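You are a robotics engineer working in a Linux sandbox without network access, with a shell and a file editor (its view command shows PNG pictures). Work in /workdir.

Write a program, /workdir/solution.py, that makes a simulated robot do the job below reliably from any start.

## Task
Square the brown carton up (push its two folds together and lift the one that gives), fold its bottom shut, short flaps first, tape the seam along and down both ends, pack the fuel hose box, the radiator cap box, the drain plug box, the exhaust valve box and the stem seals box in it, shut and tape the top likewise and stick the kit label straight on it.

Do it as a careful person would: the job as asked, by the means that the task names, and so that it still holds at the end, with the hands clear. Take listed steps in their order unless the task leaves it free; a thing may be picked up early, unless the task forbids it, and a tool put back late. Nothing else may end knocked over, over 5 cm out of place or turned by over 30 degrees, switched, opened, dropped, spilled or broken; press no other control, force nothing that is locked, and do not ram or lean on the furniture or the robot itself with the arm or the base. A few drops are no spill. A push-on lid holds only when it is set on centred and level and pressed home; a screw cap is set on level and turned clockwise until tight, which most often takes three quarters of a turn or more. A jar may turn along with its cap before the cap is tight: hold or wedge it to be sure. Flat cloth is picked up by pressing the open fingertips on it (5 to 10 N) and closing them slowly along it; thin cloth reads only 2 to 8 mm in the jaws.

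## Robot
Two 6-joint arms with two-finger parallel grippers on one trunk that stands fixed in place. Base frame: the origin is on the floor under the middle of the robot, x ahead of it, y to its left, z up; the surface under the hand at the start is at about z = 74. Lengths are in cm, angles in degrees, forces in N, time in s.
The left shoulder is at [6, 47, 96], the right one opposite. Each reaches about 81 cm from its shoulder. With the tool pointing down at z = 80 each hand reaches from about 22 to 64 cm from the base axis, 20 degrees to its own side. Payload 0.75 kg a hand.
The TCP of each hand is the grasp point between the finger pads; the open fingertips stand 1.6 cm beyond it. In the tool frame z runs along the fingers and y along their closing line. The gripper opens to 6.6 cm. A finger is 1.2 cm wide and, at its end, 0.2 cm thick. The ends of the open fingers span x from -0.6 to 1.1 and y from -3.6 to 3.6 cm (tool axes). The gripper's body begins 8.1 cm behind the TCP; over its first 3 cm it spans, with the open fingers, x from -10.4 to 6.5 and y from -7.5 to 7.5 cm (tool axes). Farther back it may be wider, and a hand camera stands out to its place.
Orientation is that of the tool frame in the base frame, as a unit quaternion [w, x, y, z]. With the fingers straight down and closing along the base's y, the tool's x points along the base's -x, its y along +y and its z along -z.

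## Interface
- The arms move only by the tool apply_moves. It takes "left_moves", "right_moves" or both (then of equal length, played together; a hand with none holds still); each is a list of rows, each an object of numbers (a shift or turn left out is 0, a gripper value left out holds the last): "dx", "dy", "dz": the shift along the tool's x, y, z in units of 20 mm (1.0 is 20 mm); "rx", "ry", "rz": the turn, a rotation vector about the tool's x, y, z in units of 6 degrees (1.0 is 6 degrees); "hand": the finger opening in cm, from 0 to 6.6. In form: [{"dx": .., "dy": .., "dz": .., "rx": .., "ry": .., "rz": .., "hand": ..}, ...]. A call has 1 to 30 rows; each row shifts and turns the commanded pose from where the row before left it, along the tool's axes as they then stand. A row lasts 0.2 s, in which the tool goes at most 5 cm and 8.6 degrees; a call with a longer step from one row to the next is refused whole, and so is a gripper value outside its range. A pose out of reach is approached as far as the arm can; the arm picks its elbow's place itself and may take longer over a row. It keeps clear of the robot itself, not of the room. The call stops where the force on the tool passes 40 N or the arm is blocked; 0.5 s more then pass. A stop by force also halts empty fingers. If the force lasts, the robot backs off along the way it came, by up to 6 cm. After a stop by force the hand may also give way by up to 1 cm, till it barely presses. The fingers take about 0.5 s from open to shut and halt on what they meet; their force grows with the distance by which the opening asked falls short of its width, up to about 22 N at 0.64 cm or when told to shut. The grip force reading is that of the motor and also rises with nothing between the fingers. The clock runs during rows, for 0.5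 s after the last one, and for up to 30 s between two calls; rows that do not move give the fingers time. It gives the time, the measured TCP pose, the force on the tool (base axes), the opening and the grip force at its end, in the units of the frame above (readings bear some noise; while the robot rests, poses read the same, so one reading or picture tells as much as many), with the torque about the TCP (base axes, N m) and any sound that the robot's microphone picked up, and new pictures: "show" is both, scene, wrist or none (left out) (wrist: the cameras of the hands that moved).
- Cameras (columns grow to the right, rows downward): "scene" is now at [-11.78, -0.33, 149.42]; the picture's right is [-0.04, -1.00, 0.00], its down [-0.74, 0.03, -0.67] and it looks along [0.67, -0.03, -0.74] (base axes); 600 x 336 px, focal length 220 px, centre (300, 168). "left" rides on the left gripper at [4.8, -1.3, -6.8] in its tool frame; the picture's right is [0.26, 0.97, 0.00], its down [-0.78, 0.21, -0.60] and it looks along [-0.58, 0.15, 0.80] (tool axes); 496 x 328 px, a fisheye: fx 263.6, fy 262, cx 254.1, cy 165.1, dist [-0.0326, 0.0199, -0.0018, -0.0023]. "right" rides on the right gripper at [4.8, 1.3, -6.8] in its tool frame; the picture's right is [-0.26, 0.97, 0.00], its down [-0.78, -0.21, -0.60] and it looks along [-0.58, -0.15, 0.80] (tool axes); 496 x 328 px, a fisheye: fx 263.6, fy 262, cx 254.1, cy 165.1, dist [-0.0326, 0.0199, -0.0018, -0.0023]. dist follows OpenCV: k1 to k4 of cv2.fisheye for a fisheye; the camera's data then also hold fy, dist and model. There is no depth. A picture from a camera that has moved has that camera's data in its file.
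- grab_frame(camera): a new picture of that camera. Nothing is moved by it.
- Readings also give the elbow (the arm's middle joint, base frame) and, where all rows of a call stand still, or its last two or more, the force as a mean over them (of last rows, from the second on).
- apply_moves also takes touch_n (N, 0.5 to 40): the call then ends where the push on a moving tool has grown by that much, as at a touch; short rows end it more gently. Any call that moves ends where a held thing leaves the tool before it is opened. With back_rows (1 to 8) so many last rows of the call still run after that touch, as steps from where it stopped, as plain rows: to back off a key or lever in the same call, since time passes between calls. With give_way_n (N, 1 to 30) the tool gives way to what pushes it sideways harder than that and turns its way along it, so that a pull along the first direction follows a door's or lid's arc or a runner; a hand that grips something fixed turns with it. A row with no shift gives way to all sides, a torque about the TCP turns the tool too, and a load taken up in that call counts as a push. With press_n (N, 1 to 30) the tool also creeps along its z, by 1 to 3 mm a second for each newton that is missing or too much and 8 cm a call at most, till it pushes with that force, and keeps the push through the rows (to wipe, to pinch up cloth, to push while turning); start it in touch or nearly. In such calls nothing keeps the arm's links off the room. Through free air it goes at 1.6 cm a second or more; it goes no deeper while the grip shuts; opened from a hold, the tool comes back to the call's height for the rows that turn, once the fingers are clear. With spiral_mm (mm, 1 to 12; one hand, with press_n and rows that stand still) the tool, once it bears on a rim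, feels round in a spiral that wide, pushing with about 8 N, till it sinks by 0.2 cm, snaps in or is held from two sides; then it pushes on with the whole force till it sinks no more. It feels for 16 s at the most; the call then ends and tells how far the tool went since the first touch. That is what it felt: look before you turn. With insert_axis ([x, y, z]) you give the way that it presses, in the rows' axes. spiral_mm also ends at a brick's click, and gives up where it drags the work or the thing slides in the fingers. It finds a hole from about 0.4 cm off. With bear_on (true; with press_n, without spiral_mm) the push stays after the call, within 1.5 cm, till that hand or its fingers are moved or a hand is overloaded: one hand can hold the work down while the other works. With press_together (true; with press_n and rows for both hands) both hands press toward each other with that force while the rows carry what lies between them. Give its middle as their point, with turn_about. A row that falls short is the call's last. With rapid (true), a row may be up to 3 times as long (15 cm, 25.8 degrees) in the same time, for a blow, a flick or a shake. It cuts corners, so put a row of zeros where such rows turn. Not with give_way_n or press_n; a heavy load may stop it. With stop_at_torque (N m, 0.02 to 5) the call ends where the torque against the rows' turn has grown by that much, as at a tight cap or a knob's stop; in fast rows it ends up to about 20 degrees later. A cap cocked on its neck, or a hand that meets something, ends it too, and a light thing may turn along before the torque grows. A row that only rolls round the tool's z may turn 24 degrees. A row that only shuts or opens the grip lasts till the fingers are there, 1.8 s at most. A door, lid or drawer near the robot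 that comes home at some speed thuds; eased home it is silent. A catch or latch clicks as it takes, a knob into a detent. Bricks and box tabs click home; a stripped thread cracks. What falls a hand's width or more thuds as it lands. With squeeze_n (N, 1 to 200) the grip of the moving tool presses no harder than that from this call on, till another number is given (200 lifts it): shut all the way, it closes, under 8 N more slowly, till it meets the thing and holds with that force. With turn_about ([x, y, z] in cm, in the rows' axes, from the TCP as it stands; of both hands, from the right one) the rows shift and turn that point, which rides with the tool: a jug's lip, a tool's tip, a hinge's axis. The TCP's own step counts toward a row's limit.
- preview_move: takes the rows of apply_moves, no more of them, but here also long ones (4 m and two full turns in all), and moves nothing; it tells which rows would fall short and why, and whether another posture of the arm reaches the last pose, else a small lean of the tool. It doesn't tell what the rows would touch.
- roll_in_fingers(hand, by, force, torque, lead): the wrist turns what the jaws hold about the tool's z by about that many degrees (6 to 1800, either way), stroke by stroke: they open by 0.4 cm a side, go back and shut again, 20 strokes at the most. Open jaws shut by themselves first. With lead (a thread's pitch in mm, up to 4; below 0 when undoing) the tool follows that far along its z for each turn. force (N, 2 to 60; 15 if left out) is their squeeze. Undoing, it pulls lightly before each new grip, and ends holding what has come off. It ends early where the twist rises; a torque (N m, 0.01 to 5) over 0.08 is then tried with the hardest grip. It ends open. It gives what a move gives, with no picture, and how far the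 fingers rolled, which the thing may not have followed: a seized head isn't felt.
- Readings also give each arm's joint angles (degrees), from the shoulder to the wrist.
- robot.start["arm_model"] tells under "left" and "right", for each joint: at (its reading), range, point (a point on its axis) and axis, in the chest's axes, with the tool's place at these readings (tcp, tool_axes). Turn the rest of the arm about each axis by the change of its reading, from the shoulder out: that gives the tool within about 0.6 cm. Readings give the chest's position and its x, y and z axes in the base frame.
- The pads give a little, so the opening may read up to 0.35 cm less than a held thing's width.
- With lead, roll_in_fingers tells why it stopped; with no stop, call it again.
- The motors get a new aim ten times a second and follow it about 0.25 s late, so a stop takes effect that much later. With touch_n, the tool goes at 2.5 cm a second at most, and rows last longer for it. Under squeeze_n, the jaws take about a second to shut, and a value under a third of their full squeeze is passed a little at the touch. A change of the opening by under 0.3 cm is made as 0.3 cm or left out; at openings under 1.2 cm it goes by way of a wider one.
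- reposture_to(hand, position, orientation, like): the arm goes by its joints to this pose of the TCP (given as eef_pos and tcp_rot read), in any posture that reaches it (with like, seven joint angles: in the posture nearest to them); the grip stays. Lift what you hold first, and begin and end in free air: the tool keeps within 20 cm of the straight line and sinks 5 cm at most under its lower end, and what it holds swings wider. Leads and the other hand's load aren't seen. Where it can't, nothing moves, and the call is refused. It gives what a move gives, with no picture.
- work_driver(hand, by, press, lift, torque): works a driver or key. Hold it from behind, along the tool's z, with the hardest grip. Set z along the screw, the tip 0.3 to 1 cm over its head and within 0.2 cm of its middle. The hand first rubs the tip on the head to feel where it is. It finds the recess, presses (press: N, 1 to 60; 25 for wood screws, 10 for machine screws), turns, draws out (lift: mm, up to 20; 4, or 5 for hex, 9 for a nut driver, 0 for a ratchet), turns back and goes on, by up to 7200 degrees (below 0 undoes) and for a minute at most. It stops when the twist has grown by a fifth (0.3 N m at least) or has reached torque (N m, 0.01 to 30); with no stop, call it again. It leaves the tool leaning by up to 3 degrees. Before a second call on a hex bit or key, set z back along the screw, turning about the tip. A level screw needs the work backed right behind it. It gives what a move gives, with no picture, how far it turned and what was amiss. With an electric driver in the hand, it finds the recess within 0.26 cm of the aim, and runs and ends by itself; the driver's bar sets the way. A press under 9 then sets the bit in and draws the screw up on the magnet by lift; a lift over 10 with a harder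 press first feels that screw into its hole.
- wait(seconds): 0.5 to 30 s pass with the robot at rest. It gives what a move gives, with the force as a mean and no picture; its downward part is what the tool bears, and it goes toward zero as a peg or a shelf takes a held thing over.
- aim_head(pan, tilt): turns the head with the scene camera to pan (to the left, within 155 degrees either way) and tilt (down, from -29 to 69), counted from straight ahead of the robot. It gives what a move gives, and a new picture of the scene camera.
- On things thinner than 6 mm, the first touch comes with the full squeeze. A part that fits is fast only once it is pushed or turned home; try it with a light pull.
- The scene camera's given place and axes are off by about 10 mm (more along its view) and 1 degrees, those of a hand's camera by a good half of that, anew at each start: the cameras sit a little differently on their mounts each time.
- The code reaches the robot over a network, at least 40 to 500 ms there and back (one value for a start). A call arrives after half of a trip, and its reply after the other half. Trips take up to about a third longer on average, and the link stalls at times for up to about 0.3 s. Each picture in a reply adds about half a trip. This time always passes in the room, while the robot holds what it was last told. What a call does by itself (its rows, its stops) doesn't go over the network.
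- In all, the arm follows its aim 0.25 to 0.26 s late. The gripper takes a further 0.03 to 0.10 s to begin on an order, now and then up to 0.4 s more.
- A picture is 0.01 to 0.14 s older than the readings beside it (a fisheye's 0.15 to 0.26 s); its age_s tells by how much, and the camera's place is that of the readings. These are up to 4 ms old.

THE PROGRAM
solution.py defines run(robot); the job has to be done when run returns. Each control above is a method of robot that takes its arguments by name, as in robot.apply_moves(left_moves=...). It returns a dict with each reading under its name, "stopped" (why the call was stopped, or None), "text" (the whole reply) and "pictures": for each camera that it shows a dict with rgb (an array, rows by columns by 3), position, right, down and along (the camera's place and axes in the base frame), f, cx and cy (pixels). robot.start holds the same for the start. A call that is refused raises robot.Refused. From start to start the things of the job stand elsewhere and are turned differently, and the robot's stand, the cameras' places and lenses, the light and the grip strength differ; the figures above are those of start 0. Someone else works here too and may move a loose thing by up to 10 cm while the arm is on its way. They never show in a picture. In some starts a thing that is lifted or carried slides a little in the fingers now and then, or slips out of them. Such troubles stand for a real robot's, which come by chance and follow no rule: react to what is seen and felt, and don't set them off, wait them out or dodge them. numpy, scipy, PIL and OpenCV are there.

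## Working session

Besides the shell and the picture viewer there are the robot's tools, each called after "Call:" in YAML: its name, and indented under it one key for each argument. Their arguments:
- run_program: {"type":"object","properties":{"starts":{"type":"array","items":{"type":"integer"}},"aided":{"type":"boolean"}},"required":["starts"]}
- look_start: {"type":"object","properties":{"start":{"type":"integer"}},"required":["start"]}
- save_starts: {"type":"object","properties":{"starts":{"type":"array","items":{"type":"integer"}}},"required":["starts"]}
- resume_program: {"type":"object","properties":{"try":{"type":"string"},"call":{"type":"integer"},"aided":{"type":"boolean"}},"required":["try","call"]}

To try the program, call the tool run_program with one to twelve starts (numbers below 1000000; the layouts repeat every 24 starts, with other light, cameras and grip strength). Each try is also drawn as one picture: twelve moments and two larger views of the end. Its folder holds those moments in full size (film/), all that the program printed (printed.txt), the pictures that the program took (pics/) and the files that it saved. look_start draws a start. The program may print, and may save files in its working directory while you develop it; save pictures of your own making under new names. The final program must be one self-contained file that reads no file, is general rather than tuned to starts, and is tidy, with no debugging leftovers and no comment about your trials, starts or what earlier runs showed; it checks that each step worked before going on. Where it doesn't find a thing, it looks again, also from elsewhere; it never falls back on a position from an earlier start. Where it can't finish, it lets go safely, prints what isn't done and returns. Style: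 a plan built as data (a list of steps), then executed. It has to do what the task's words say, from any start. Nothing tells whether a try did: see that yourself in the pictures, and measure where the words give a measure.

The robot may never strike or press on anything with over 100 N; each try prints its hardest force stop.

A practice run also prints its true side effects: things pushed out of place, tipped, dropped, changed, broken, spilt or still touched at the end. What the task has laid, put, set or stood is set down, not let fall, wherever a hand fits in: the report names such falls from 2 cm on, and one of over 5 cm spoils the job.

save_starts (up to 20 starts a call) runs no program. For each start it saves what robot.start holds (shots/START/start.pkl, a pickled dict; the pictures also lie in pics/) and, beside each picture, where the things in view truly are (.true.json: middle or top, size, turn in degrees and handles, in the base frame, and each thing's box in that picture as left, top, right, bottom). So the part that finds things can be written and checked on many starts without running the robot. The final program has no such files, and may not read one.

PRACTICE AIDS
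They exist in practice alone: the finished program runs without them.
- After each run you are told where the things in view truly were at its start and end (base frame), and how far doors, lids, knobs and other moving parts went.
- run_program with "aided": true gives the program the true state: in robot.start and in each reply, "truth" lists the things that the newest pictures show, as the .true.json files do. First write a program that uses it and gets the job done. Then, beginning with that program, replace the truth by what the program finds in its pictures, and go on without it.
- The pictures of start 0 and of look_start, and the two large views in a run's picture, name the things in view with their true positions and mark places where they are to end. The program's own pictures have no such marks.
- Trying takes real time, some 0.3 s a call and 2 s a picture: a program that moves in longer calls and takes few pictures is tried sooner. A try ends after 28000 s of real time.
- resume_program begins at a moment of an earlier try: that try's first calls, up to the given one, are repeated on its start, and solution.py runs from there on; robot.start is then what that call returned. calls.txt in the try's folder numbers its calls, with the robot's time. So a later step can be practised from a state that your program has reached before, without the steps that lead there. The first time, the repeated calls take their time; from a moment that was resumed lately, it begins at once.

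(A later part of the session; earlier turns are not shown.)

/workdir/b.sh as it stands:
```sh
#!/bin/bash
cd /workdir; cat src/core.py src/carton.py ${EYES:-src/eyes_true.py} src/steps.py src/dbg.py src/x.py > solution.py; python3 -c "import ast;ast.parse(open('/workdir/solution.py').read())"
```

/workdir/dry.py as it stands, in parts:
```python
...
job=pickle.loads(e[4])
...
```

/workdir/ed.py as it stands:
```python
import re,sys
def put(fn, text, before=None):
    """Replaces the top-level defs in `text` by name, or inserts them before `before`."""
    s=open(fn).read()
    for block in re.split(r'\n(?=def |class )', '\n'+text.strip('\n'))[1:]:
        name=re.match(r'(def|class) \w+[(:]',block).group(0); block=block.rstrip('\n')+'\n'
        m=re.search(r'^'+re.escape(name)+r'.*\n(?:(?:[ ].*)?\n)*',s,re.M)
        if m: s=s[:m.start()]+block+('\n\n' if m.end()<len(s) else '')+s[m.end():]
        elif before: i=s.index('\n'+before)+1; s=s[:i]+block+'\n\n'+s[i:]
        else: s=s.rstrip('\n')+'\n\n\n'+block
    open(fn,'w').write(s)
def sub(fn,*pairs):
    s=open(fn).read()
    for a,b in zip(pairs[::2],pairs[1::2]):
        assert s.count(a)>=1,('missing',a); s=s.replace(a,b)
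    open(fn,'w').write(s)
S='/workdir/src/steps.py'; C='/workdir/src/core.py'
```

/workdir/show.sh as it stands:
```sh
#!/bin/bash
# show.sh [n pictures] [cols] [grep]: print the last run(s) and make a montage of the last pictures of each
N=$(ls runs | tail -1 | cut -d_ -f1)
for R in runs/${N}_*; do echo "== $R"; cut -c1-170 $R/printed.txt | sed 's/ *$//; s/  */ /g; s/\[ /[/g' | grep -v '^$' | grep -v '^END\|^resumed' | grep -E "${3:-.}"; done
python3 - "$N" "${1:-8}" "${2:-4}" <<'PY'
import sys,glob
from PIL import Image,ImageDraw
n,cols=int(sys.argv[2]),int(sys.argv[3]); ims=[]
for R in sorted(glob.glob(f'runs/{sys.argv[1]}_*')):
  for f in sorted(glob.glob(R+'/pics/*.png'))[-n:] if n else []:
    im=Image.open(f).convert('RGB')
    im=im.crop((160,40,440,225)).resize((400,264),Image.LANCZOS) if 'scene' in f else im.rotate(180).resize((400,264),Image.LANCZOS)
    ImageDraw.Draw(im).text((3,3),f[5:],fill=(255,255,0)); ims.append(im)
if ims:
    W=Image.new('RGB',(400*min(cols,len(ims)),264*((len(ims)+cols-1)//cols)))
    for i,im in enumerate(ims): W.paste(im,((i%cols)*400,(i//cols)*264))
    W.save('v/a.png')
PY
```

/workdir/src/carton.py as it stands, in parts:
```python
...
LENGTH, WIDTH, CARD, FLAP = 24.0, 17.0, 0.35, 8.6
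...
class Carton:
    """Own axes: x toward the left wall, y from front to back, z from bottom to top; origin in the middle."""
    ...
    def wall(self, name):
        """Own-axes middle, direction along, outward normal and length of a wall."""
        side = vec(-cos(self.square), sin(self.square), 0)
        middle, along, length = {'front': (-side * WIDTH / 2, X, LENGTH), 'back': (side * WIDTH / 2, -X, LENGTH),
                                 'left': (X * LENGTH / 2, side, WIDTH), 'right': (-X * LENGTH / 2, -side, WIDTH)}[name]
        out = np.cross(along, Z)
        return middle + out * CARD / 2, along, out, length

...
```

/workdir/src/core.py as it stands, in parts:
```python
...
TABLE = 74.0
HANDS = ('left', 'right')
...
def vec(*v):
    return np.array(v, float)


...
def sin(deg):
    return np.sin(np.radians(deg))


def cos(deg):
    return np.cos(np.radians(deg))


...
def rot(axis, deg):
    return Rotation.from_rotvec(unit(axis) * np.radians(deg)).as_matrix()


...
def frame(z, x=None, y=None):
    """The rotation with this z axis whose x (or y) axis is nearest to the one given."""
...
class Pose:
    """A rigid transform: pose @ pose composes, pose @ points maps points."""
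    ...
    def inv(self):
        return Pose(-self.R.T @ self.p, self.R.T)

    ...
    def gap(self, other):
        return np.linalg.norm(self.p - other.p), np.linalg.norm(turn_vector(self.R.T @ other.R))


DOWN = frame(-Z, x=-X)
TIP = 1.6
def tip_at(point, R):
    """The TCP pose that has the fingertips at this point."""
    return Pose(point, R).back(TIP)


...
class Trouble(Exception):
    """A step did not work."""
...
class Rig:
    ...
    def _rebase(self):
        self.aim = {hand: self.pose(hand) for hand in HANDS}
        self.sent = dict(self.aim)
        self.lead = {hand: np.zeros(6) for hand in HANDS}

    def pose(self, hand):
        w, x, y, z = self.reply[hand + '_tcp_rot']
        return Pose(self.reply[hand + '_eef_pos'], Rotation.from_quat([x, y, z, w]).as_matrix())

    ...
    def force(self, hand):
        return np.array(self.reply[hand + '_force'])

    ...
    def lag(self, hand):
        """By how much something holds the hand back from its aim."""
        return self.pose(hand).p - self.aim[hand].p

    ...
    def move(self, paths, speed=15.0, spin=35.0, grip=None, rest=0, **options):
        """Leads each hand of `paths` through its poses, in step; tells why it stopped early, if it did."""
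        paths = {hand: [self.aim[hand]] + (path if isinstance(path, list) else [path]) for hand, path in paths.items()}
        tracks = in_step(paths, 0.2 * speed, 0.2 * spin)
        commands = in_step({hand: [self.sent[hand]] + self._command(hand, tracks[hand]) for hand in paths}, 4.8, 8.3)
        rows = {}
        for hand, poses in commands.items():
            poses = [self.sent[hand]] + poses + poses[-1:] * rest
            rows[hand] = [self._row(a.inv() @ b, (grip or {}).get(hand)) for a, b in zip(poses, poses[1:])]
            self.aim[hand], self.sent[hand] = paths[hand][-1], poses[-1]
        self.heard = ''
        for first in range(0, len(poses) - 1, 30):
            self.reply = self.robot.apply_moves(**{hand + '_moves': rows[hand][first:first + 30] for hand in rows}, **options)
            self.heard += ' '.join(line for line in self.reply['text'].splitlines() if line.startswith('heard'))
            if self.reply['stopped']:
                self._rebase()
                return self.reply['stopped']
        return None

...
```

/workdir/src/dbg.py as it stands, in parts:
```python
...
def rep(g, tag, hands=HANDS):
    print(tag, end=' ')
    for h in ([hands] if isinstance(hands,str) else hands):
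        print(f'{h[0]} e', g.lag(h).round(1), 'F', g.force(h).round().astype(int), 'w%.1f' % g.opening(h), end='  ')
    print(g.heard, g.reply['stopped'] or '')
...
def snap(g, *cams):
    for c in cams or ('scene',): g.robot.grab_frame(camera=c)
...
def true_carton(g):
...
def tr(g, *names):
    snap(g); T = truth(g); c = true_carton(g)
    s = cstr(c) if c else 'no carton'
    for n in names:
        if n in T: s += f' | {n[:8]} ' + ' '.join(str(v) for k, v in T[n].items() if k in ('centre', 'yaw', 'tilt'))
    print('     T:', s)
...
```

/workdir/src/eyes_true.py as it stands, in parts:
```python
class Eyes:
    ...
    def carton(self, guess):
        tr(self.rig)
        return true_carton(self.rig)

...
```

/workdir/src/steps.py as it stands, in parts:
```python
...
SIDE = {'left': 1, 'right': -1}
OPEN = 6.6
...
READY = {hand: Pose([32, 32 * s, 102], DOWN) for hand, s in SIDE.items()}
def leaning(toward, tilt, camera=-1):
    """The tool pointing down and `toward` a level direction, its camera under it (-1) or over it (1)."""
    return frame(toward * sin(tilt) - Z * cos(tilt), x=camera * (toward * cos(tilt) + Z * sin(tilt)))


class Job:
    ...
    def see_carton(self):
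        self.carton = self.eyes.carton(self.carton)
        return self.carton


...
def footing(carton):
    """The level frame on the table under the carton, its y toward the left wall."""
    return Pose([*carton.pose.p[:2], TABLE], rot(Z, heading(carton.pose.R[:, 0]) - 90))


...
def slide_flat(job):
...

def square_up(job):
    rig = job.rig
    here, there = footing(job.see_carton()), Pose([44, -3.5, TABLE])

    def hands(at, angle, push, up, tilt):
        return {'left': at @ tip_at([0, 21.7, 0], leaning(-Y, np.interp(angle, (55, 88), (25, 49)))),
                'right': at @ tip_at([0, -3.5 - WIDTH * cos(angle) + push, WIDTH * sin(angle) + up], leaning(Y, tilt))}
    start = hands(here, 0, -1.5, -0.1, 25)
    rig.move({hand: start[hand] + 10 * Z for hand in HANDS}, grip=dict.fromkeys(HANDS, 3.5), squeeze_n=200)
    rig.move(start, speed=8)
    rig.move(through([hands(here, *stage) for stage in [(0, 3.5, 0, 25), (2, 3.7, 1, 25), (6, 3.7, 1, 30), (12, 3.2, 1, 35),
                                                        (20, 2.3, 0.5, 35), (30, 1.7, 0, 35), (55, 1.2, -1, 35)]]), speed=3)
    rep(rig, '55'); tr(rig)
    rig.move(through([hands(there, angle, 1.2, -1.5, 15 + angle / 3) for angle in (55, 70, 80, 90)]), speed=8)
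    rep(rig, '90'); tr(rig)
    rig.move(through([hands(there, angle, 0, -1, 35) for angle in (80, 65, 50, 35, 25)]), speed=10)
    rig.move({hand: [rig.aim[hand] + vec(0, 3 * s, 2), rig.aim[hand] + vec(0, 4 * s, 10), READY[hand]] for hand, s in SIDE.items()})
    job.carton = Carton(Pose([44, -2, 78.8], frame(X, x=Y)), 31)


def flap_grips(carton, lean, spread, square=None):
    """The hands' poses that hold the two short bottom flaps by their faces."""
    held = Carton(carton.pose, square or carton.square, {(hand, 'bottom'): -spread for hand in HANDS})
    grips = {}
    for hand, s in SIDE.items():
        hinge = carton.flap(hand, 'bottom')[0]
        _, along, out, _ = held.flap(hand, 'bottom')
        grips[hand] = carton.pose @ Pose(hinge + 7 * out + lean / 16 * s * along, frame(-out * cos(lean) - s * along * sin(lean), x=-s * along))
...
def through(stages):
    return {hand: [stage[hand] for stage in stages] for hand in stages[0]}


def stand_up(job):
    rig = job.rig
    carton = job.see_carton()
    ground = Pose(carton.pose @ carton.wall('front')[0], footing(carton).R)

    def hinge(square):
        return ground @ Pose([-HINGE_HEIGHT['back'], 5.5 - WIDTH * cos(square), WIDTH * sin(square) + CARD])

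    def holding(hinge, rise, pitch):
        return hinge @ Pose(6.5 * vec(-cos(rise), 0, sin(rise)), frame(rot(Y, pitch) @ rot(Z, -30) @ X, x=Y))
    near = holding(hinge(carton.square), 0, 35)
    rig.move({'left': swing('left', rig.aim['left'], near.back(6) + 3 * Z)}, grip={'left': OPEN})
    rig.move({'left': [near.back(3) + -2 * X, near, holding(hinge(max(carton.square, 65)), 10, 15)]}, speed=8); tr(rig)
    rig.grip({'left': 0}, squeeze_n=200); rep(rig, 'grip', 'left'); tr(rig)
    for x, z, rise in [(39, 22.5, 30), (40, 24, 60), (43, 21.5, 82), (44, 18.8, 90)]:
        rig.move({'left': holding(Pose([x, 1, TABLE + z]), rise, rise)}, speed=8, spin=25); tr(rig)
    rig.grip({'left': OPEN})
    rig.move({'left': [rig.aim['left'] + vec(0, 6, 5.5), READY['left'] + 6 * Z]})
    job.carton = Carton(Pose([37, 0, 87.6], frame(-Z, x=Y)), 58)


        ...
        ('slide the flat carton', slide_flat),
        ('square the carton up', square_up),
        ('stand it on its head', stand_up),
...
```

Call:
resume_program:
  try: "050_start6"
  call: 43
  aided: true

```text
start 6: the program ran to its end; ended at 128 s after 27 calls; force stops 0; side effects: none; picture: runs/053_start6/film.png
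truly, at the start (base frame, cm): brown carton middle [43.5, -1.5, 74.2], turned -90.0 degrees; fuel hose box middle [44.0, 20.5, 76.0], turned -93.0 degrees; brown carton inside top [39.0, -1.5, 82.8], turned -90.0 degrees; radiator cap box middle [34.8, 38.8, 76.0], turned -96.0 degrees; drain plug box middle [62.0, 18.9, 75.3], turned -63.0 degrees; exhaust valve box middle [52.5, 25.9, 75.4], turned 75.0 degrees; stem seals box middle [42.1, 39.4, 75.1], turned 74.0 degrees; kit label middle [58.5, -50.5, 81.5], turned -90.0 degrees; brown carton back bottom flap middle [34.1, -18.5, 75.2], turned to 0.0 degrees (shut 90.0, open 0.0); brown carton front bottom flap middle [34.1, -1.5, 74.2], turned to 0.0 degrees (shut 90.0, open 0.0); brown carton back wall middle [43.5, -18.5, 75.2], turned to 178.0 degrees (shut 90.0, open 0.0); brown carton left bottom flap middle [34.5, 2.0, 74.9], turned to 0.0 degrees (shut 90.0, open 0.0); brown carton left wall middle [43.5, 2.0, 74.9], turned to 2.0 degrees (shut 90.0, open 0.0); brown carton back top flap middle [52.9, -18.5, 75.2], turned to 0.0 degrees (shut 90.0, open 0.0); brown carton front top flap middle [52.9, -1.5, 74.2], turned to 0.0 degrees (shut 90.0, open 0.0); brown carton left top flap middle [52.5, 2.0, 74.9], turned to 0.0 degrees (shut 90.0, open 0.0)
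truly, at the end (base frame, cm): brown carton middle [44.6, 6.0, 74.2], turned -89.0 degrees; fuel hose box middle [33.9, 52.2, 76.0], turned -90.0 degrees; brown carton inside top [40.1, 5.9, 82.8], turned -89.0 degrees; radiator cap box middle [34.8, 38.8, 76.0], turned -96.0 degrees; drain plug box middle [60.0, 48.6, 75.3], turned -89.0 degrees; exhaust valve box middle [47.8, 56.1, 75.4], turned -178.0 degrees; stem seals box middle [42.1, 39.4, 75.1], turned 74.0 degrees; kit label middle [58.5, -50.5, 81.5], turned -90.0 degrees; brown carton left bottom flap middle [35.5, 10.0, 77.9], turned to 0.0 degrees (shut 90.0, open 0.0); brown carton left wall middle [44.5, 10.2, 77.9], turned to 23.0 degrees (shut 90.0, open 0.0); red tape gun middle [35.0, -49.7, 76.9], turned 90.0 degrees; brown carton back bottom flap middle [35.5, -9.9, 81.2], turned to 0.0 degrees (shut 90.0, open 0.0); brown carton right bottom flap middle [36.0, -14.1, 77.5], turned to -0.0 degrees (shut 90.0, open 0.0); brown carton front bottom flap middle [35.2, 5.8, 74.2], turned to 0.0 degrees (shut 90.0, open 0.0); brown carton left top flap middle [53.5, 10.4, 77.9], turned to 0.0 degrees (shut 90.0, open 0.0); brown carton right wall middle [45.0, -13.9, 77.5], turned to 23.0 degrees (shut 90.0, open 0.0)
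truly, parts that move: brown carton back bottom flap turns from 90 (shut) to 0 (open) degrees: 0 at the start, 0 to 0 on the way, 0 at the end; brown carton front bottom flap turns from 90 (shut) to 0 (open) degrees: 0 at the start, 0 to 0 on the way, 0 at the end; brown carton back wall turns from 90 (shut) to 0 (open) degrees: 178 at the start, 90.6 to 178 on the way, 157 at the end; brown carton left bottom flap turns from 90 (shut) to 0 (open) degrees: 0 at the start, 0 to 0 on the way, 0 at the end; brown carton left wall turns from 90 (shut) to 0 (open) degrees: 2 at the start, 2 to 89.4 on the way, 23 at the end; brown carton back top flap turns from 90 (shut) to 0 (open) degrees: 0 at the start, 0 to 0 on the way, 0 at the end; brown carton front top flap turns from 90 (shut) to 0 (open) degrees: 0 at the start, 0 to 0.1 on the way, 0.1 at the end; brown carton left top flap turns from 90 (shut) to 0 (open) degrees: 0 at the start, 0 to 0 on the way, 0 at the end
```

```bash
cd /workdir && ./show.sh 8
```

```text
== runs/053_start6
 T: p [44.4 -2.2 74.7] yaw 88 tilt 90 sq 2 B[] T[]
55 l e [0.3 0.2 0.4] F [-5 6 9] w3.4 r e [0.4 -0.5 0.2] F [1 -4 0] w3.5
 T: p [45.2 2.5 81.3] yaw 89 tilt 90 sq 54 B[] T[]
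90 l e [0.9 0.7 1. ] F [-5 12 16] w3.4 r e [0.3 -0.1 0.9] F [-3 -5 5] w3.5
 T: p [45. 6.6 83.2] yaw 90 tilt 90 sq 89 B[] T[]
@53 t107 square the carton up
 T: p [44.7 -1.9 77.7] yaw 91 tilt 90 sq 23 B[] T[]
 !! short at call 56 ["left hand out of reach, approached as far as the arm can: row 3 (row 3: the arm would meet the robot's body; short by 1.6 cm and 0.0 degrees)"]
 T: p [44.7 -1.9 77.7] yaw 91 tilt 90 sq 23 B[] T[]
grip l e [-3.9 -6.6 -6. ] F [2 6 10] w0.0
 T: p [44.7 -1.9 77.7] yaw 91 tilt 90 sq 23 B[] T[]
 T: p [44.7 -1.9 77.7] yaw 91 tilt 90 sq 23 B[] T[]
 T: p [44.7 -1.9 77.7] yaw 91 tilt 90 sq 23 B[] T[]
 T: p [44.7 -1.8 77.7] yaw 91 tilt 90 sq 23 B[] T[]
 T: p [44.7 -1.8 77.7] yaw 91 tilt 90 sq 23 B[] T[]
@69 t128 stand it on its head
 T: p [44.7 -1.9 77.7] yaw 91 tilt 90 sq 23 B[] T[]
TROUBLE the right hand cannot reach [30. -23. 90.] [62.7 -6.4 153.6 -116.4 34.9 193.3] ['true_up:525', 'move:241', '_command:231']
```

```bash
cd /workdir && python3 - <<'E'
from ed import *
put(S,'''
def square_up(job):
    rig = job.rig
    here, there = footing(job.see_carton()), Pose([44, -8.5, TABLE])

    def hands(at, angle, deep, push, tilt=35):
        """The left fingertips stop one fold; the other lies `deep` in the right jaws, whose lower finger pushes it."""
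        fold = Pose([0, -3.5 - WIDTH * cos(angle), WIDTH * sin(angle) + CARD], rot(X, tilt) @ DOWN)
        return {'left': at @ tip_at([0, 21.7, 0], leaning(-Y, np.interp(angle, (55, 88), (25, 49)))),
                'right': at @ fold @ Pose([0, OPEN / 2 + push, deep - TIP])}
    start = hands(here, 0, -0.3, -1.6, 25)
    rig.move({hand: start[hand] + 10 * Z for hand in HANDS}, grip=dict.fromkeys(HANDS, OPEN), squeeze_n=200)
    rig.move(start, speed=8); rep(rig, 'down')
    for stage in [(0, 1.0, 1.5, 25), (0, 1.7, 3, 25), (5, 1.7, 3, 30), (12, 2, 2.5), (30, 2.5, 1.5), (55, 3, 1)]:
        rig.move(hands(here, *stage), speed=3); rep(rig, stage); tr(rig)
    for stage in [(55, 3, 1), (70, 3.3, 0), (85, 4.3, -1.8)]:
        rig.move(hands(there, *stage), speed=8); rep(rig, stage); tr(rig)
    rig.move({'left': [rig.aim['left'] + vec(0, 4, 6), READY['left'] + 8 * Y]}); tr(rig)

    def top(angle, press):
        return there @ Pose([0, -3 - WIDTH * cos(angle) + 5.4, WIDTH * sin(angle) + 2 * CARD - press], rot(X, 35) @ DOWN) @ Pose([0, -OPEN / 2, -TIP])
    for over in (125, 140, 155):
        rig.move({'right': [top(angle, np.interp(angle, (90, 130), (1.4, 0.6))) for angle in np.linspace(90, over, 5)]}, speed=6); rep(rig, over, 'right'); tr(rig)
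        rig.move({'right': [top(angle, 0.3) for angle in np.linspace(over, 80, 5)] + [top(70, -1)]}, speed=8); tr(rig)
    rig.move({'right': [top(70, -5), READY['right']]})
    job.carton = Carton(Pose([44, 0, 82.8], frame(X, x=Y)), 85)
''')
sub(S,"near = holding(hinge(carton.square), 0, 35)","near = holding(hinge(carton.square), 0, 15)")
E
./b.sh; ./dry.py 050 43
```

```text
dry ok
```

Call:
resume_program:
  try: "050_start6"
  call: 43
  aided: true

```text
start 6: the program ran to its end; ended at 162 s after 53 calls; force stops 1, the hardest at 40 N; side effects: none; picture: runs/054_start6/film.png
truly, at the start (base frame, cm): brown carton middle [43.5, -1.5, 74.2], turned -90.0 degrees; fuel hose box middle [44.0, 20.5, 76.0], turned -93.0 degrees; brown carton inside top [39.0, -1.5, 82.8], turned -90.0 degrees; radiator cap box middle [34.8, 38.8, 76.0], turned -96.0 degrees; drain plug box middle [62.0, 18.9, 75.3], turned -63.0 degrees; exhaust valve box middle [52.5, 25.9, 75.4], turned 75.0 degrees; stem seals box middle [42.1, 39.4, 75.1], turned 74.0 degrees; kit label middle [58.5, -50.5, 81.5], turned -90.0 degrees; brown carton back bottom flap middle [34.1, -18.5, 75.2], turned to 0.0 degrees (shut 90.0, open 0.0); brown carton front bottom flap middle [34.1, -1.5, 74.2], turned to 0.0 degrees (shut 90.0, open 0.0); brown carton back wall middle [43.5, -18.5, 75.2], turned to 178.0 degrees (shut 90.0, open 0.0); brown carton left bottom flap middle [34.5, 2.0, 74.9], turned to 0.0 degrees (shut 90.0, open 0.0); brown carton left wall middle [43.5, 2.0, 74.9], turned to 2.0 degrees (shut 90.0, open 0.0); brown carton back top flap middle [52.9, -18.5, 75.2], turned to 0.0 degrees (shut 90.0, open 0.0); brown carton front top flap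 middle [52.9, -1.5, 74.2], turned to 0.0 degrees (shut 90.0, open 0.0); brown carton left top flap middle [52.5, 2.0, 74.9], turned to 0.0 degrees (shut 90.0, open 0.0)
truly, at the end (base frame, cm): brown carton middle [46.3, 18.7, 74.2], turned -90.0 degrees; fuel hose box middle [33.9, 52.2, 76.0], turned -90.0 degrees; brown carton inside top [41.8, 18.8, 82.9], turned -90.0 degrees; radiator cap box middle [34.8, 38.8, 76.0], turned -96.0 degrees; drain plug box middle [60.0, 48.6, 75.3], turned -89.0 degrees; exhaust valve box middle [47.8, 56.1, 75.4], turned -178.0 degrees; stem seals box middle [42.1, 39.4, 75.1], turned 74.0 degrees; kit label middle [58.5, -50.5, 81.5], turned -90.0 degrees; brown carton left bottom flap middle [37.3, 22.3, 74.8], turned to 0.3 degrees (shut 90.0, open 0.0); brown carton front bottom flap middle [36.9, 18.8, 74.2], turned to 0.0 degrees (shut 90.0, open 0.0); red tape gun middle [35.0, -49.7, 76.9], turned 90.0 degrees; brown carton left wall middle [46.3, 22.2, 74.9], turned to 2.0 degrees (shut 90.0, open 0.0); brown carton back bottom flap middle [36.8, 1.8, 75.1], turned to 0.4 degrees (shut 90.0, open 0.0); brown carton left top flap middle [55.3, 22.2, 74.8], turned to 0.4 degrees (shut 90.0, open 0.0); brown carton front top flap middle [55.7, 18.7, 74.2], turned to -0.0 degrees (shut 90.0, open 0.0); brown carton right bottom flap middle [37.2, -1.7, 74.5], turned to -0.0 degrees (shut 90.0, open 0.0)
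truly, parts that move: brown carton back bottom flap turns from 90 (shut) to 0 (open) degrees: 0 at the start, 0 to 0.4 on the way, 0.4 at the end; brown carton front bottom flap turns from 90 (shut) to 0 (open) degrees: 0 at the start, 0 to 0 on the way, 0 at the end; brown carton back wall turns from 90 (shut) to 0 (open) degrees: 178 at the start, 177.9 to 178 on the way, 178 at the end; brown carton left bottom flap turns from 90 (shut) to 0 (open) degrees: 0 at the start, 0 to 0.3 on the way, 0.3 at the end; brown carton left wall turns from 90 (shut) to 0 (open) degrees: 2 at the start, 2 to 2.1 on the way, 2 at the end; brown carton back top flap turns from 90 (shut) to 0 (open) degrees: 0 at the start, 0 to 0.4 on the way, 0.4 at the end; brown carton front top flap turns from 90 (shut) to 0 (open) degrees: 0 at the start, 0 to 0.1 on the way, -0 at the end; brown carton left top flap turns from 90 (shut) to 0 (open) degrees: 0 at the start, 0 to 0.4 on the way, 0.4 at the end
```

```bash
cd /workdir && ./show.sh 8
```

```text
== runs/054_start6
 T: p [44.4 -2.2 74.7] yaw 88 tilt 90 sq 2 B[] T[]
down l e [0. 0.1 0.5] F [-7 4 11] w6.5 r e [-0. -0.1 0.1] F [-1 0 1] w6.6
(0, 1.0, 1.5, 25) l e [0. 0.1 0.5] F [-8 6 11] w6.5 r e [0.3 -0.6 -0.1] F [-3 -8 2] w6.6
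 T: p [44.5 -1.1 74.7] yaw 89 tilt 90 sq 2 B[] T[]
(0, 1.7, 3, 25) l e [0. 0.2 0.4] F [-8 8 12] w6.5 r e [0.9 -1.8 -0.3] F [-3 -17 4] w6.6
 T: p [44.6 -0.8 74.7] yaw 90 tilt 90 sq 2 B[] T[]
(5, 1.7, 3, 30) l e [0.1 0.3 0.4] F [-8 8 12] w6.6 r e [0.7 -1.8 -0.8] F [6 -12 -4] w6.6
 T: p [44.6 -0.7 75.4] yaw 90 tilt 91 sq 2 B[] T[]
(12, 2, 2.5) l e [0.1 0.3 0.4] F [-6 4 11] w6.5 r e [0.4 -0.8 -0.3] F [5 0 -3] w6.6
 T: p [44.7 -0.7 77.1] yaw 90 tilt 91 sq 2 B[] T[]
(30, 2.5, 1.5) l e [0.1 0.2 0.5] F [-6 5 9] w6.5 r e [0. -0.3 -0.3] F [1 -2 -4] w6.6
 T: p [44.7 -0.3 79.7] yaw 90 tilt 91 sq 2 B[] T[]
(55, 3, 1) l e [0.2 0.2 0.5] F [-7 4 10] w6.5 r e [0. -0.2 -0.3] F [0 -2 -4] w6.6
 T: p [45. 1. 83.3] yaw 91 tilt 91 sq 2 B[] T[]
 !! stop at call 59 stopped in row 4 (left hand): the force on the tool passed its limit at 40 N (the readings
(55, 3, 1) l e [0. 0. 0.] F [1 -1 1] w6.6 r e [0. 0. 0.] F [-4 -2 0] w6.6 stopped in row 4 (left hand): the force on the tool passed its limit at 40 N (the readings
 T: p [45. -3.4 83.1] yaw 92 tilt 90 sq 2 B[] T[]
(70, 3.3, 0) l e [1.1 0.9 1.2] F [1 10 5] w6.6 r e [0.9 -0.5 0.9] F [-5 -10 4] w6.6
 T: p [45.5 -3. 84.5] yaw 93 tilt 90 sq 2 B[] T[]
(85, 4.3, -1.8) l e [1.6 1.3 1.4] F [-4 17 12] w6.6 r e [2.5 -2.3 1.8] F [-4 -28 14] w6.6
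 T: p [46.5 -2.3 84.7] yaw 95 tilt 90 sq 2 B[] T[]
 T: p [45.6 0.5 84.3] yaw 92 tilt 90 sq 2 B[] T[]
125 r e [0.3 0.4 1. ] F [-6 -5 0] w6.6
 T: p [46.3 11.7 83. ] yaw 90 tilt 90 sq 2 B[] T[]
 T: p [46.3 10.2 74.7] yaw 90 tilt 90 sq 2 B[] T[]
140 r e [0.4 0.4 1.2] F [-5 -5 2] w6.6
 T: p [46.3 10.2 74.7] yaw 90 tilt 90 sq 2 B[] T[]
 T: p [46.3 10.2 74.7] yaw 90 tilt 90 sq 2 B[] T[]
155 r e [0.5 0.5 1.3] F [-6 -6 1] w6.6
 T: p [46.3 10.2 74.7] yaw 90 tilt 90 sq 2 B[] T[]
 T: p [46.3 10.2 74.7] yaw 90 tilt 90 sq 2 B[] T[]
@79 t139 square the carton up
 T: p [46.2 10.2 74.7] yaw 90 tilt 90 sq 2 B[] T[]
 !! short at call 81 ["left hand out of reach, approached as far as the arm can: row 27 (row 27: the arm would meet the robot's body; short by 1.5 cm and 3.0 degrees)"]
 !! short at call 82 ["left hand out of reach, approached as far as the arm can: row 1 (row 1: the arm would meet the robot's body; short by 0.6 cm and 0.0 degrees)"]
 T: p [46.2 10.2 74.7] yaw 90 tilt 90 sq 2 B[] T[]
grip l e [-0.1 -3.8 -8. ] F [0 3 4] w0.0
 T: p [46.2 10.2 74.7] yaw 90 tilt 90 sq 2 B[] T[]
 T: p [46.2 10.2 74.7] yaw 90 tilt 90 sq 2 B[] T[]
 T: p [46.3 10.2 74.7] yaw 90 tilt 90 sq 2 B[] T[]
 T: p [46.3 10.2 74.7] yaw 90 tilt 90 sq 2 B[] T[]
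 T: p [46.3 10.2 74.7] yaw 90 tilt 90 sq 2 B[] T[]
@95 t162 stand it on its head
 T: p [46.2 10.2 74.7] yaw 90 tilt 90 sq 2 B[] T[]
TROUBLE the right hand cannot reach [31. -18. 91.] [64. -1. 142.5 -106.4 28.7 191.1] ['true_up:532', 'move:241', '_command:231']
```

```bash
cd /workdir && python3 - <<'E'
from ed import *
sub(C,"""            if self.reply['stopped']:
                self._rebase()
                return self.reply['stopped']
        return None""","""            if self.reply['stopped'] or 'out of reach' in self.reply['text']:
                self._rebase()
                return False
        return True""","tells why it stopped early, if it did.","tells whether it got to the end.")
E
cat > src/x.py <<'E'
UNTIL='square'
def extra(job):
    rig = job.rig
    def sq():
        snap(rig); return round(true_carton(rig).square,1)
    def hands(kind, push, up, tilt):
        fold=vec(0,-20.5+push,up)
        return {'left': here @ tip_at([0, 21.2, 0.1], leaning(-Y, lt)),
                'right': here @ (tip_at(fold, leaning(Y, tilt)) if kind=='A' else Pose(fold,rot(X,tilt)@DOWN)@Pose([0,OPEN/2,-TIP]))}
    for kind,push,tilt,lt in [('A',1.5,25,25),('A',2.3,25,25),('A',3,25,25),('A',3.8,25,25),('V',2.3,25,25),('V',3,25,25),('V',3.8,25,25),('V',3,5,25),('V',3,25,5),('V',3,45,25),('A',2.3,45,25),('A',2.3,25,45),('A',1.5,25,25)]:
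        s0=sq(); here = footing(true_carton(rig))
        start = hands(kind, -1.5, 0, tilt)
        rig.move({hand: start[hand] + 6 * Z for hand in HANDS}, grip={'left':5,'right':3.5 if kind=='A' else OPEN}, squeeze_n=200)
        rig.move(start, speed=8)
        print(kind,push,tilt,lt,'from',s0,end=' ')
        for up in (0,1.5,3):
            rig.move(hands(kind,push,up,tilt), speed=3); print('F',round(rig.force('right')[1]),'sq',sq(),end=' ')
        print()
        rig.move(through([hands(kind,0,1,tilt),hands(kind,-1.5,0,tilt)]),speed=6)
        rig.move({hand: rig.aim[hand] + vec(0,s,6) for hand,s in SIDE.items()})
        if sq()>2.3:
            P=here@tip_at([0,-5,0.3],leaning(Y,10)); rig.move({'right':[P+6*Z,P,P+6*Z]})
E
./b.sh; ./dry.py 050 43
```

```text
dry ok
```

Call:
resume_program:
  try: "050_start6"
  call: 43
  aided: true

```text
start 6: the program ran to its end; ended at 229 s after 156 calls; force stops 0; side effects: none; picture: runs/055_start6/film.png
truly, at the start (base frame, cm): brown carton middle [43.5, -1.5, 74.2], turned -90.0 degrees; fuel hose box middle [44.0, 20.5, 76.0], turned -93.0 degrees; brown carton inside top [39.0, -1.5, 82.8], turned -90.0 degrees; radiator cap box middle [34.8, 38.8, 76.0], turned -96.0 degrees; drain plug box middle [62.0, 18.9, 75.3], turned -63.0 degrees; exhaust valve box middle [52.5, 25.9, 75.4], turned 75.0 degrees; stem seals box middle [42.1, 39.4, 75.1], turned 74.0 degrees; kit label middle [58.5, -50.5, 81.5], turned -90.0 degrees; brown carton back bottom flap middle [34.1, -18.5, 75.2], turned to 0.0 degrees (shut 90.0, open 0.0); brown carton front bottom flap middle [34.1, -1.5, 74.2], turned to 0.0 degrees (shut 90.0, open 0.0); brown carton back wall middle [43.5, -18.5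, 75.2], turned to 178.0 degrees (shut 90.0, open 0.0); brown carton left bottom flap middle [34.5, 2.0, 74.9], turned to 0.0 degrees (shut 90.0, open 0.0); brown carton left wall middle [43.5, 2.0, 74.9], turned to 2.0 degrees (shut 90.0, open 0.0); brown carton back top flap middle [52.9, -18.5, 75.2], turned to 0.0 degrees (shut 90.0, open 0.0); brown carton front top flap middle [52.9, -1.5, 74.2], turned to 0.0 degrees (shut 90.0, open 0.0); brown carton left top flap middle [52.5, 2.0, 74.9], turned to 0.0 degrees (shut 90.0, open 0.0)
truly, at the end (base frame, cm): brown carton middle [43.5, 14.7, 74.2], turned -80.0 degrees; fuel hose box middle [33.9, 52.2, 76.0], turned -90.0 degrees; brown carton inside top [39.1, 13.9, 82.9], turned -80.0 degrees; radiator cap box middle [34.7, 38.9, 76.0], turned -96.0 degrees; drain plug box middle [60.0, 48.6, 75.3], turned -89.0 degrees; exhaust valve box middle [47.8, 56.1, 75.4], turned -178.0 degrees; stem seals box middle [42.1, 39.4, 75.1], turned 74.0 degrees; kit label middle [58.5, -50.5, 81.5], turned -90.0 degrees; brown carton left wall middle [42.9, 18.2, 74.9], turned to 2.0 degrees (shut 90.0, open 0.0); brown carton right wall middle [47.1, -5.5, 74.5], turned to 2.0 degrees (shut 90.0, open 0.0); brown carton left top flap middle [51.8, 19.7, 74.8], turned to 0.2 degrees (shut 90.0, open 0.0); brown carton left bottom flap middle [34.1, 16.6, 74.8], turned to 0.3 degrees (shut 90.0, open 0.0); brown carton right bottom flap middle [38.2, -7.0, 74.5], turned to 0.0 degrees (shut 90.0, open 0.0); brown carton back wall middle [46.5, -2.0, 75.2], turned to 178.0 degrees (shut 90.0, open 0.0); brown carton right top flap middle [56.0, -3.9, 74.5], turned to 0.0 degrees (shut 90.0, open 0.0); brown carton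 front top flap middle [52.8, 16.3, 74.2], turned to 0.1 degrees (shut 90.0, open 0.0)
truly, parts that move: brown carton back bottom flap turns from 90 (shut) to 0 (open) degrees: 0 at the start, 0 to 0.4 on the way, 0.4 at the end; brown carton front bottom flap turns from 90 (shut) to 0 (open) degrees: 0 at the start, 0 to 0.2 on the way, 0.2 at the end; brown carton back wall turns from 90 (shut) to 0 (open) degrees: 178 at the start, 169.5 to 178 on the way, 178 at the end; brown carton left bottom flap turns from 90 (shut) to 0 (open) degrees: 0 at the start, 0 to 0.3 on the way, 0.3 at the end; brown carton left wall turns from 90 (shut) to 0 (open) degrees: 2 at the start, 2 to 10.4 on the way, 2 at the end; brown carton back top flap turns from 90 (shut) to 0 (open) degrees: 0 at the start, 0 to 0.4 on the way, 0.4 at the end; brown carton front top flap turns from 90 (shut) to 0 (open) degrees: 0 at the start, 0 to 0.2 on the way, 0.1 at the end; brown carton left top flap turns from 90 (shut) to 0 (open) degrees: 0 at the start, 0 to 0.3 on the way, 0.2 at the end
```

```bash
cd /workdir && ./show.sh 8
```

```text
== runs/055_start6
A 1.5 25 25 from 2.0 F -14 sq 2.0 F -8 sq 4.0 F -7 sq 4.5
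A 2.3 25 25 from 2.0 F -16 sq 2.0 F -12 sq 4.5 F -9 sq 10.4
A 3 25 25 from 2.0 F -23 sq 2.0 F -16 sq 4.0 F -16 sq 9.8
A 3.8 25 25 from 2.0 F -28 sq 2.0 F -17 sq 4.6 F -15 sq 10.1
V 2.3 25 25 from 2.0 F -11 sq 2.0 F -9 sq 2.0 F -9 sq 2.0
V 3 25 25 from 2.0 F -15 sq 2.0 F -11 sq 2.0 F -10 sq 2.0
V 3.8 25 25 from 2.0 F -22 sq 2.0 F -14 sq 2.0 F -15 sq 2.0
V 3 5 25 from 2.0 F -18 sq 2.0 F -9 sq 2.0 F -10 sq 2.0
V 3 25 5 from 2.0 F -18 sq 2.0 F -13 sq 2.0 F -12 sq 2.0
V 3 45 25 from 2.0 F -16 sq 2.0 F -11 sq 5.7 F -10 sq 9.8
A 2.3 45 25 from 2.0 F -13 sq 2.0 F 2 sq 2.0 F 3 sq 2.0
A 2.3 25 45 from 2.0 F -14 sq 2.0 F -5 sq 2.0 F -4 sq 2.0
A 1.5 25 25 from 2.0 F -11 sq 2.0 F -5 sq 2.0 F -4 sq 2.0
```

```bash
cd /workdir && cat > src/x.py <<'E'
UNTIL='square'
def extra(job):
    rig = job.rig
    def sq():
        snap(rig); c=true_carton(rig); p=here.inv()@(c.pose@c.wall('front')[0]); return f'sq{c.square:.0f} y{p[1]-8.5:.1f} z{p[2]:.1f}'
    def hands(push, up, tilt):
        fold=vec(0,-20.5+push,up)
        return {'left': here @ tip_at([0, 21.7, -0.1], leaning(-Y, lt)),
                'right': here @ tip_at(fold, leaning(Y, tilt))}
    for push,tilt,lt in [(2.8,t,l) for l in (0,12,25) for t in (15,25,35,45)]+[(2,35,12),(3.8,35,12),(3.8,25,12)]:
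        snap(rig); here = footing(true_carton(rig))
        if here.gap(job.site)[0]>2:
            tr_=tr; globals()['tr']=lambda g:snap(g); globals()['rep']=lambda *a:0; slide_flat(job); snap(rig); here = footing(true_carton(rig))
        start = hands(-1.5, 0, tilt)
        rig.move({hand: start[hand] + 6 * Z for hand in HANDS}, grip={'left':5,'right':3.5}, squeeze_n=200)
        rig.move(start, speed=8)
        print(push,tilt,lt,'z %.1f %.1f'%(rig.lag('left')[2]-.1,rig.lag('right')[2]),end=' | ')
        for up in (0,1.5,3):
            rig.move(hands(push,up,tilt), speed=3); print('F',round(rig.force('right')[1]),sq(),end=' | ')
        print()
        rig.move(through([hands(0,1,tilt),hands(-1.5,0,tilt)]),speed=6)
        rig.move({hand: rig.aim[hand] + vec(0,s,6) for hand,s in SIDE.items()})
        snap(rig)
        if true_carton(rig).square>2.1:
            P=here@tip_at([0,-5,0.3],leaning(Y,10)); rig.move({'right':[P+6*Z,P,P+6*Z]})
E
./b.sh; ./dry.py 050 43
```

```text
dry ok
```

Call:
resume_program:
  try: "050_start6"
  call: 43
  aided: true

```text
start 6: the program ran to its end; ended at 300 s after 222 calls; force stops 0; side effects: none; picture: runs/056_start6/film.png
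truly, at the start (base frame, cm): brown carton middle [43.5, -1.5, 74.2], turned -90.0 degrees; fuel hose box middle [44.0, 20.5, 76.0], turned -93.0 degrees; brown carton inside top [39.0, -1.5, 82.8], turned -90.0 degrees; radiator cap box middle [34.8, 38.8, 76.0], turned -96.0 degrees; drain plug box middle [62.0, 18.9, 75.3], turned -63.0 degrees; exhaust valve box middle [52.5, 25.9, 75.4], turned 75.0 degrees; stem seals box middle [42.1, 39.4, 75.1], turned 74.0 degrees; kit label middle [58.5, -50.5, 81.5], turned -90.0 degrees; brown carton back bottom flap middle [34.1, -18.5, 75.2], turned to 0.0 degrees (shut 90.0, open 0.0); brown carton front bottom flap middle [34.1, -1.5, 74.2], turned to 0.0 degrees (shut 90.0, open 0.0); brown carton back wall middle [43.5, -18.5, 75.2], turned to 178.0 degrees (shut 90.0, open 0.0); brown carton left bottom flap middle [34.5, 2.0, 74.9], turned to 0.0 degrees (shut 90.0, open 0.0); brown carton left wall middle [43.5, 2.0, 74.9], turned to 2.0 degrees (shut 90.0, open 0.0); brown carton back top flap middle [52.9, -18.5, 75.2], turned to 0.0 degrees (shut 90.0, open 0.0); brown carton front top flap middle [52.9, -1.5, 74.2], turned to 0.0 degrees (shut 90.0, open 0.0); brown carton left top flap middle [52.5, 2.0, 74.9], turned to 0.0 degrees (shut 90.0, open 0.0)
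truly, at the end (base frame, cm): brown carton middle [44.6, 7.8, 74.2], turned -86.0 degrees; fuel hose box middle [33.9, 52.2, 76.0], turned -90.0 degrees; brown carton inside top [40.2, 7.5, 82.9], turned -86.0 degrees; radiator cap box middle [34.8, 38.8, 76.0], turned -96.0 degrees; drain plug box middle [60.0, 48.6, 75.3], turned -89.0 degrees; exhaust valve box middle [47.8, 56.1, 75.4], turned -178.0 degrees; stem seals box middle [42.1, 39.4, 75.1], turned 74.0 degrees; kit label middle [58.5, -50.5, 81.5], turned -90.0 degrees; brown carton left wall middle [44.4, 11.3, 74.9], turned to 2.0 degrees (shut 90.0, open 0.0); brown carton left top flap middle [53.3, 11.9, 74.9], turned to 0.1 degrees (shut 90.0, open 0.0); brown carton right wall middle [46.0, -12.7, 74.5], turned to 2.0 degrees (shut 90.0, open 0.0); brown carton left bottom flap middle [35.4, 10.7, 74.8], turned to 0.2 degrees (shut 90.0, open 0.0); brown carton right bottom flap middle [37.1, -13.3, 74.5], turned to -0.1 degrees (shut 90.0, open 0.0); brown carton back wall middle [45.8, -9.1, 75.2], turned to 178.0 degrees (shut 90.0, open 0.0); brown carton front top flap middle [54.0, 8.5, 74.2], turned to 0.2 degrees (shut 90.0, open 0.0); brown carton right top flap middle [55.0, -12.0, 74.5], turned to -0.0 degrees (shut 90.0, open 0.0)
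truly, parts that move: brown carton back bottom flap turns from 90 (shut) to 0 (open) degrees: 0 at the start, 0 to 0.4 on the way, 0.4 at the end; brown carton front bottom flap turns from 90 (shut) to 0 (open) degrees: 0 at the start, 0 to 0.1 on the way, 0.1 at the end; brown carton back wall turns from 90 (shut) to 0 (open) degrees: 178 at the start, 168.5 to 178 on the way, 178 at the end; brown carton left bottom flap turns from 90 (shut) to 0 (open) degrees: 0 at the start, 0 to 0.3 on the way, 0.2 at the end; brown carton left wall turns from 90 (shut) to 0 (open) degrees: 2 at the start, 2 to 11.6 on the way, 2 at the end; brown carton back top flap turns from 90 (shut) to 0 (open) degrees: 0 at the start, 0 to 0.4 on the way, 0.3 at the end; brown carton front top flap turns from 90 (shut) to 0 (open) degrees: 0 at the start, 0 to 0.2 on the way, 0.2 at the end; brown carton left top flap turns from 90 (shut) to 0 (open) degrees: 0 at the start, 0 to 0.3 on the way, 0.1 at the end
```

```bash
cd /workdir && ./show.sh 8 4 'F |TROU|!!'
```

```text
== runs/056_start6
2.8 15 0 z 0.1 0.2 | F -25 sq2 y0.8 z0.2 | F -16 sq2 y0.8 z0.4 | F -15 sq2 y0.8 z0.8 |
2.8 25 0 z 0.1 0.1 | F -25 sq2 y0.9 z0.2 | F -16 sq2 y0.9 z0.3 | F -16 sq2 y1.0 z0.8 |
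2.8 35 0 z 0.1 0.1 | F -20 sq2 y1.1 z0.2 | F -13 sq5 y1.1 z0.2 | F -11 sq10 y1.1 z0.2 |
2.8 45 0 z 0.1 0.1 | F -20 sq2 y0.9 z0.2 | F -14 sq6 y1.0 z0.2 | F -13 sq12 y0.9 z0.2 |
2.8 15 12 z 0.2 0.2 | F -15 sq2 y1.4 z0.2 | F -9 sq2 y1.4 z0.4 | F -9 sq2 y1.4 z1.0 |
2.8 25 12 z 0.2 0.0 | F -16 sq2 y1.5 z0.2 | F -11 sq4 y1.5 z0.2 | F -9 sq10 y1.5 z0.2 |
2.8 35 12 z 0.2 0.1 | F -15 sq2 y1.4 z0.2 | F -10 sq6 y1.4 z0.2 | F -9 sq11 y1.3 z0.2 |
2.8 45 12 z 0.2 0.2 | F -14 sq2 y1.6 z0.2 | F -8 sq6 y1.6 z0.2 | F -8 sq11 y1.6 z0.2 |
2.8 15 25 z 0.5 0.1 | F -13 sq2 y1.4 z0.3 | F -9 sq2 y1.5 z0.6 | F -9 sq2 y1.5 z1.0 |
2.8 25 25 z 0.5 0.2 | F -18 sq2 y1.5 z0.3 | F -11 sq4 y1.5 z0.3 | F -10 sq10 y1.4 z0.2 |
2.8 35 25 z 0.5 0.2 | F -16 sq2 y1.5 z0.2 | F -9 sq5 y1.5 z0.2 | F -9 sq10 y1.5 z0.3 |
2.8 45 25 z 0.5 0.2 | F -17 sq2 y1.4 z0.3 | F 1 sq2 y1.4 z0.3 | F 2 sq2 y1.4 z0.3 |
2 35 12 z 0.2 0.1 | F -12 sq2 y1.1 z0.2 | F -7 sq4 y1.2 z0.4 | F -6 sq4 y1.2 z0.8 |
3.8 35 12 z 0.3 0.1 | F -23 sq2 y1.8 z0.3 | F -15 sq5 y2.0 z0.3 | F -14 sq10 y2.0 z0.2 |
3.8 25 12 z 0.2 0.1 | F -22 sq2 y1.9 z0.2 | F -14 sq4 y2.1 z0.2 | F -13 sq10 y2.1 z0.2 |
```

```bash
cd /workdir && python3 - <<'E'
from ed import *
put(S,'''
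def at_left_fold(ground, tilt):
    return ground @ tip_at([0, 21.7, -0.2], leaning(-Y, tilt))

def right_fold(angle):
    return vec(0, -3.5 - WIDTH * cos(angle), WIDTH * sin(angle))

def break_open(job):
    """Pushes the flat carton's two folds together and lifts the right one."""
    rig = job.rig
    for tilt in (36, 42, 30, 38):
        ground = footing(job.see_carton())

        def hands(angle, push):
            return {'left': at_left_fold(ground, np.interp(angle, (20, 60), (10, 25))),
                    'right': ground @ tip_at(right_fold(angle) + vec(0, push, -0.2), leaning(Y, tilt))}
        push = -2.0
        rig.move({hand: pose + 10 * Z for hand, pose in hands(0, push).items()}, grip={'left': OPEN, 'right': 3.5}, squeeze_n=200)
        rig.move(hands(0, push), speed=8)
        for _ in range(4):
            strain = (rig.lag('left') - rig.lag('right')) @ ground.R[:, 1]
            if strain < 1.7:
                push += 2.6 - 1.1 * strain
                rig.move(hands(0, push), speed=4); rep(rig, push)
        rig.move(through([hands(angle, push - ease) for angle, ease in [(5, 0), (10, 0), (18, 0.5), (30, 1.3), (45, 1.8), (60, 2)]]), speed=4)
        rep(rig, 60); opened = job.see_carton().square > 30
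        rig.move(through([hands(angle, push - 3.5) for angle in (55, 40, 25, 5)] + [hands(2, -3)]), speed=10)
        rig.move({hand: rig.aim[hand] + vec(0, s, 9) for hand, s in SIDE.items()})
        job.carton = Carton(ground @ Pose([0, 0, 1.7], frame(X, x=Y)), 10)
        if opened:
            return
    raise Trouble('the flat carton does not open')
''','def square_up')
put(S,'''
def square_up(job):
    rig = job.rig
    carton = job.see_carton()
    here = Pose([*(carton.pose @ carton.wall('front')[0])[:2], TABLE], footing(carton).R) @ Pose(-WIDTH / 2 * Y)
    there = Pose([44, -8.5, TABLE])

    def hands(at, angle, deep, push, tilt=35):
        """The left fingertips stop one fold; the other lies `deep` in the right jaws, whose lower finger pushes it."""
        fold = Pose(right_fold(angle) + CARD * Z, rot(X, tilt) @ DOWN)
        return {'left': at_left_fold(at, np.interp(angle, (55, 88), (25, 49))),
                'right': at @ fold @ Pose([0, OPEN / 2 + push, deep - TIP])}
    start = hands(here, carton.square, 0.5, -1.6)
    rig.move({hand: start[hand] + 8 * Z for hand in HANDS}, grip=dict.fromkeys(HANDS, OPEN), squeeze_n=200)
    rig.move(start, speed=8); rep(rig, 'down')
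    for stage in [(carton.square, 2.2, 2.2), (20, 2.7, 2), (35, 3, 1.5), (55, 3, 1)]:
        rig.move(hands(here, *stage), speed=5); rep(rig, stage); tr(rig)
    for stage in [(55, 3, 1), (70, 3.3, 0), (85, 4.3, -1.8)]:
        rig.move(hands(there, *stage), speed=8); rep(rig, stage); tr(rig)
    rig.move({'left': [rig.aim['left'] + vec(0, 4, 6), READY['left'] + 8 * Y]}); tr(rig)

    def top(angle, press):
        return there @ Pose([0, -3 - WIDTH * cos(angle) + 5.4, WIDTH * sin(angle) + 2 * CARD - press], rot(X, 35) @ DOWN) @ Pose([0, -OPEN / 2, -TIP])
    for over in (125, 140, 155):
        rig.move({'right': [top(angle, np.interp(angle, (90, 130), (1.4, 0.6))) for angle in np.linspace(90, over, 5)]}, speed=6); rep(rig, over, 'right'); tr(rig)
        rig.move({'right': [top(angle, 0.3) for angle in np.linspace(over, 80, 5)] + [top(70, -1)]}, speed=8); tr(rig)
    rig.move({'right': [top(70, -5), READY['right']]})
    job.carton = Carton(Pose([44, 0, 82.8], frame(X, x=Y)), 85)
''')
sub(S,"        ('square the","        ('push its folds together', break_open),\n        ('square the")
E
cat > src/x.py <<'E'
UNTIL='stand'
E
./b.sh; ./dry.py 050 43
```

```text
DRY FAIL push its folds together the flat carton does not open ["break_open:496 raise Trouble('the flat carton does not open')"]
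```

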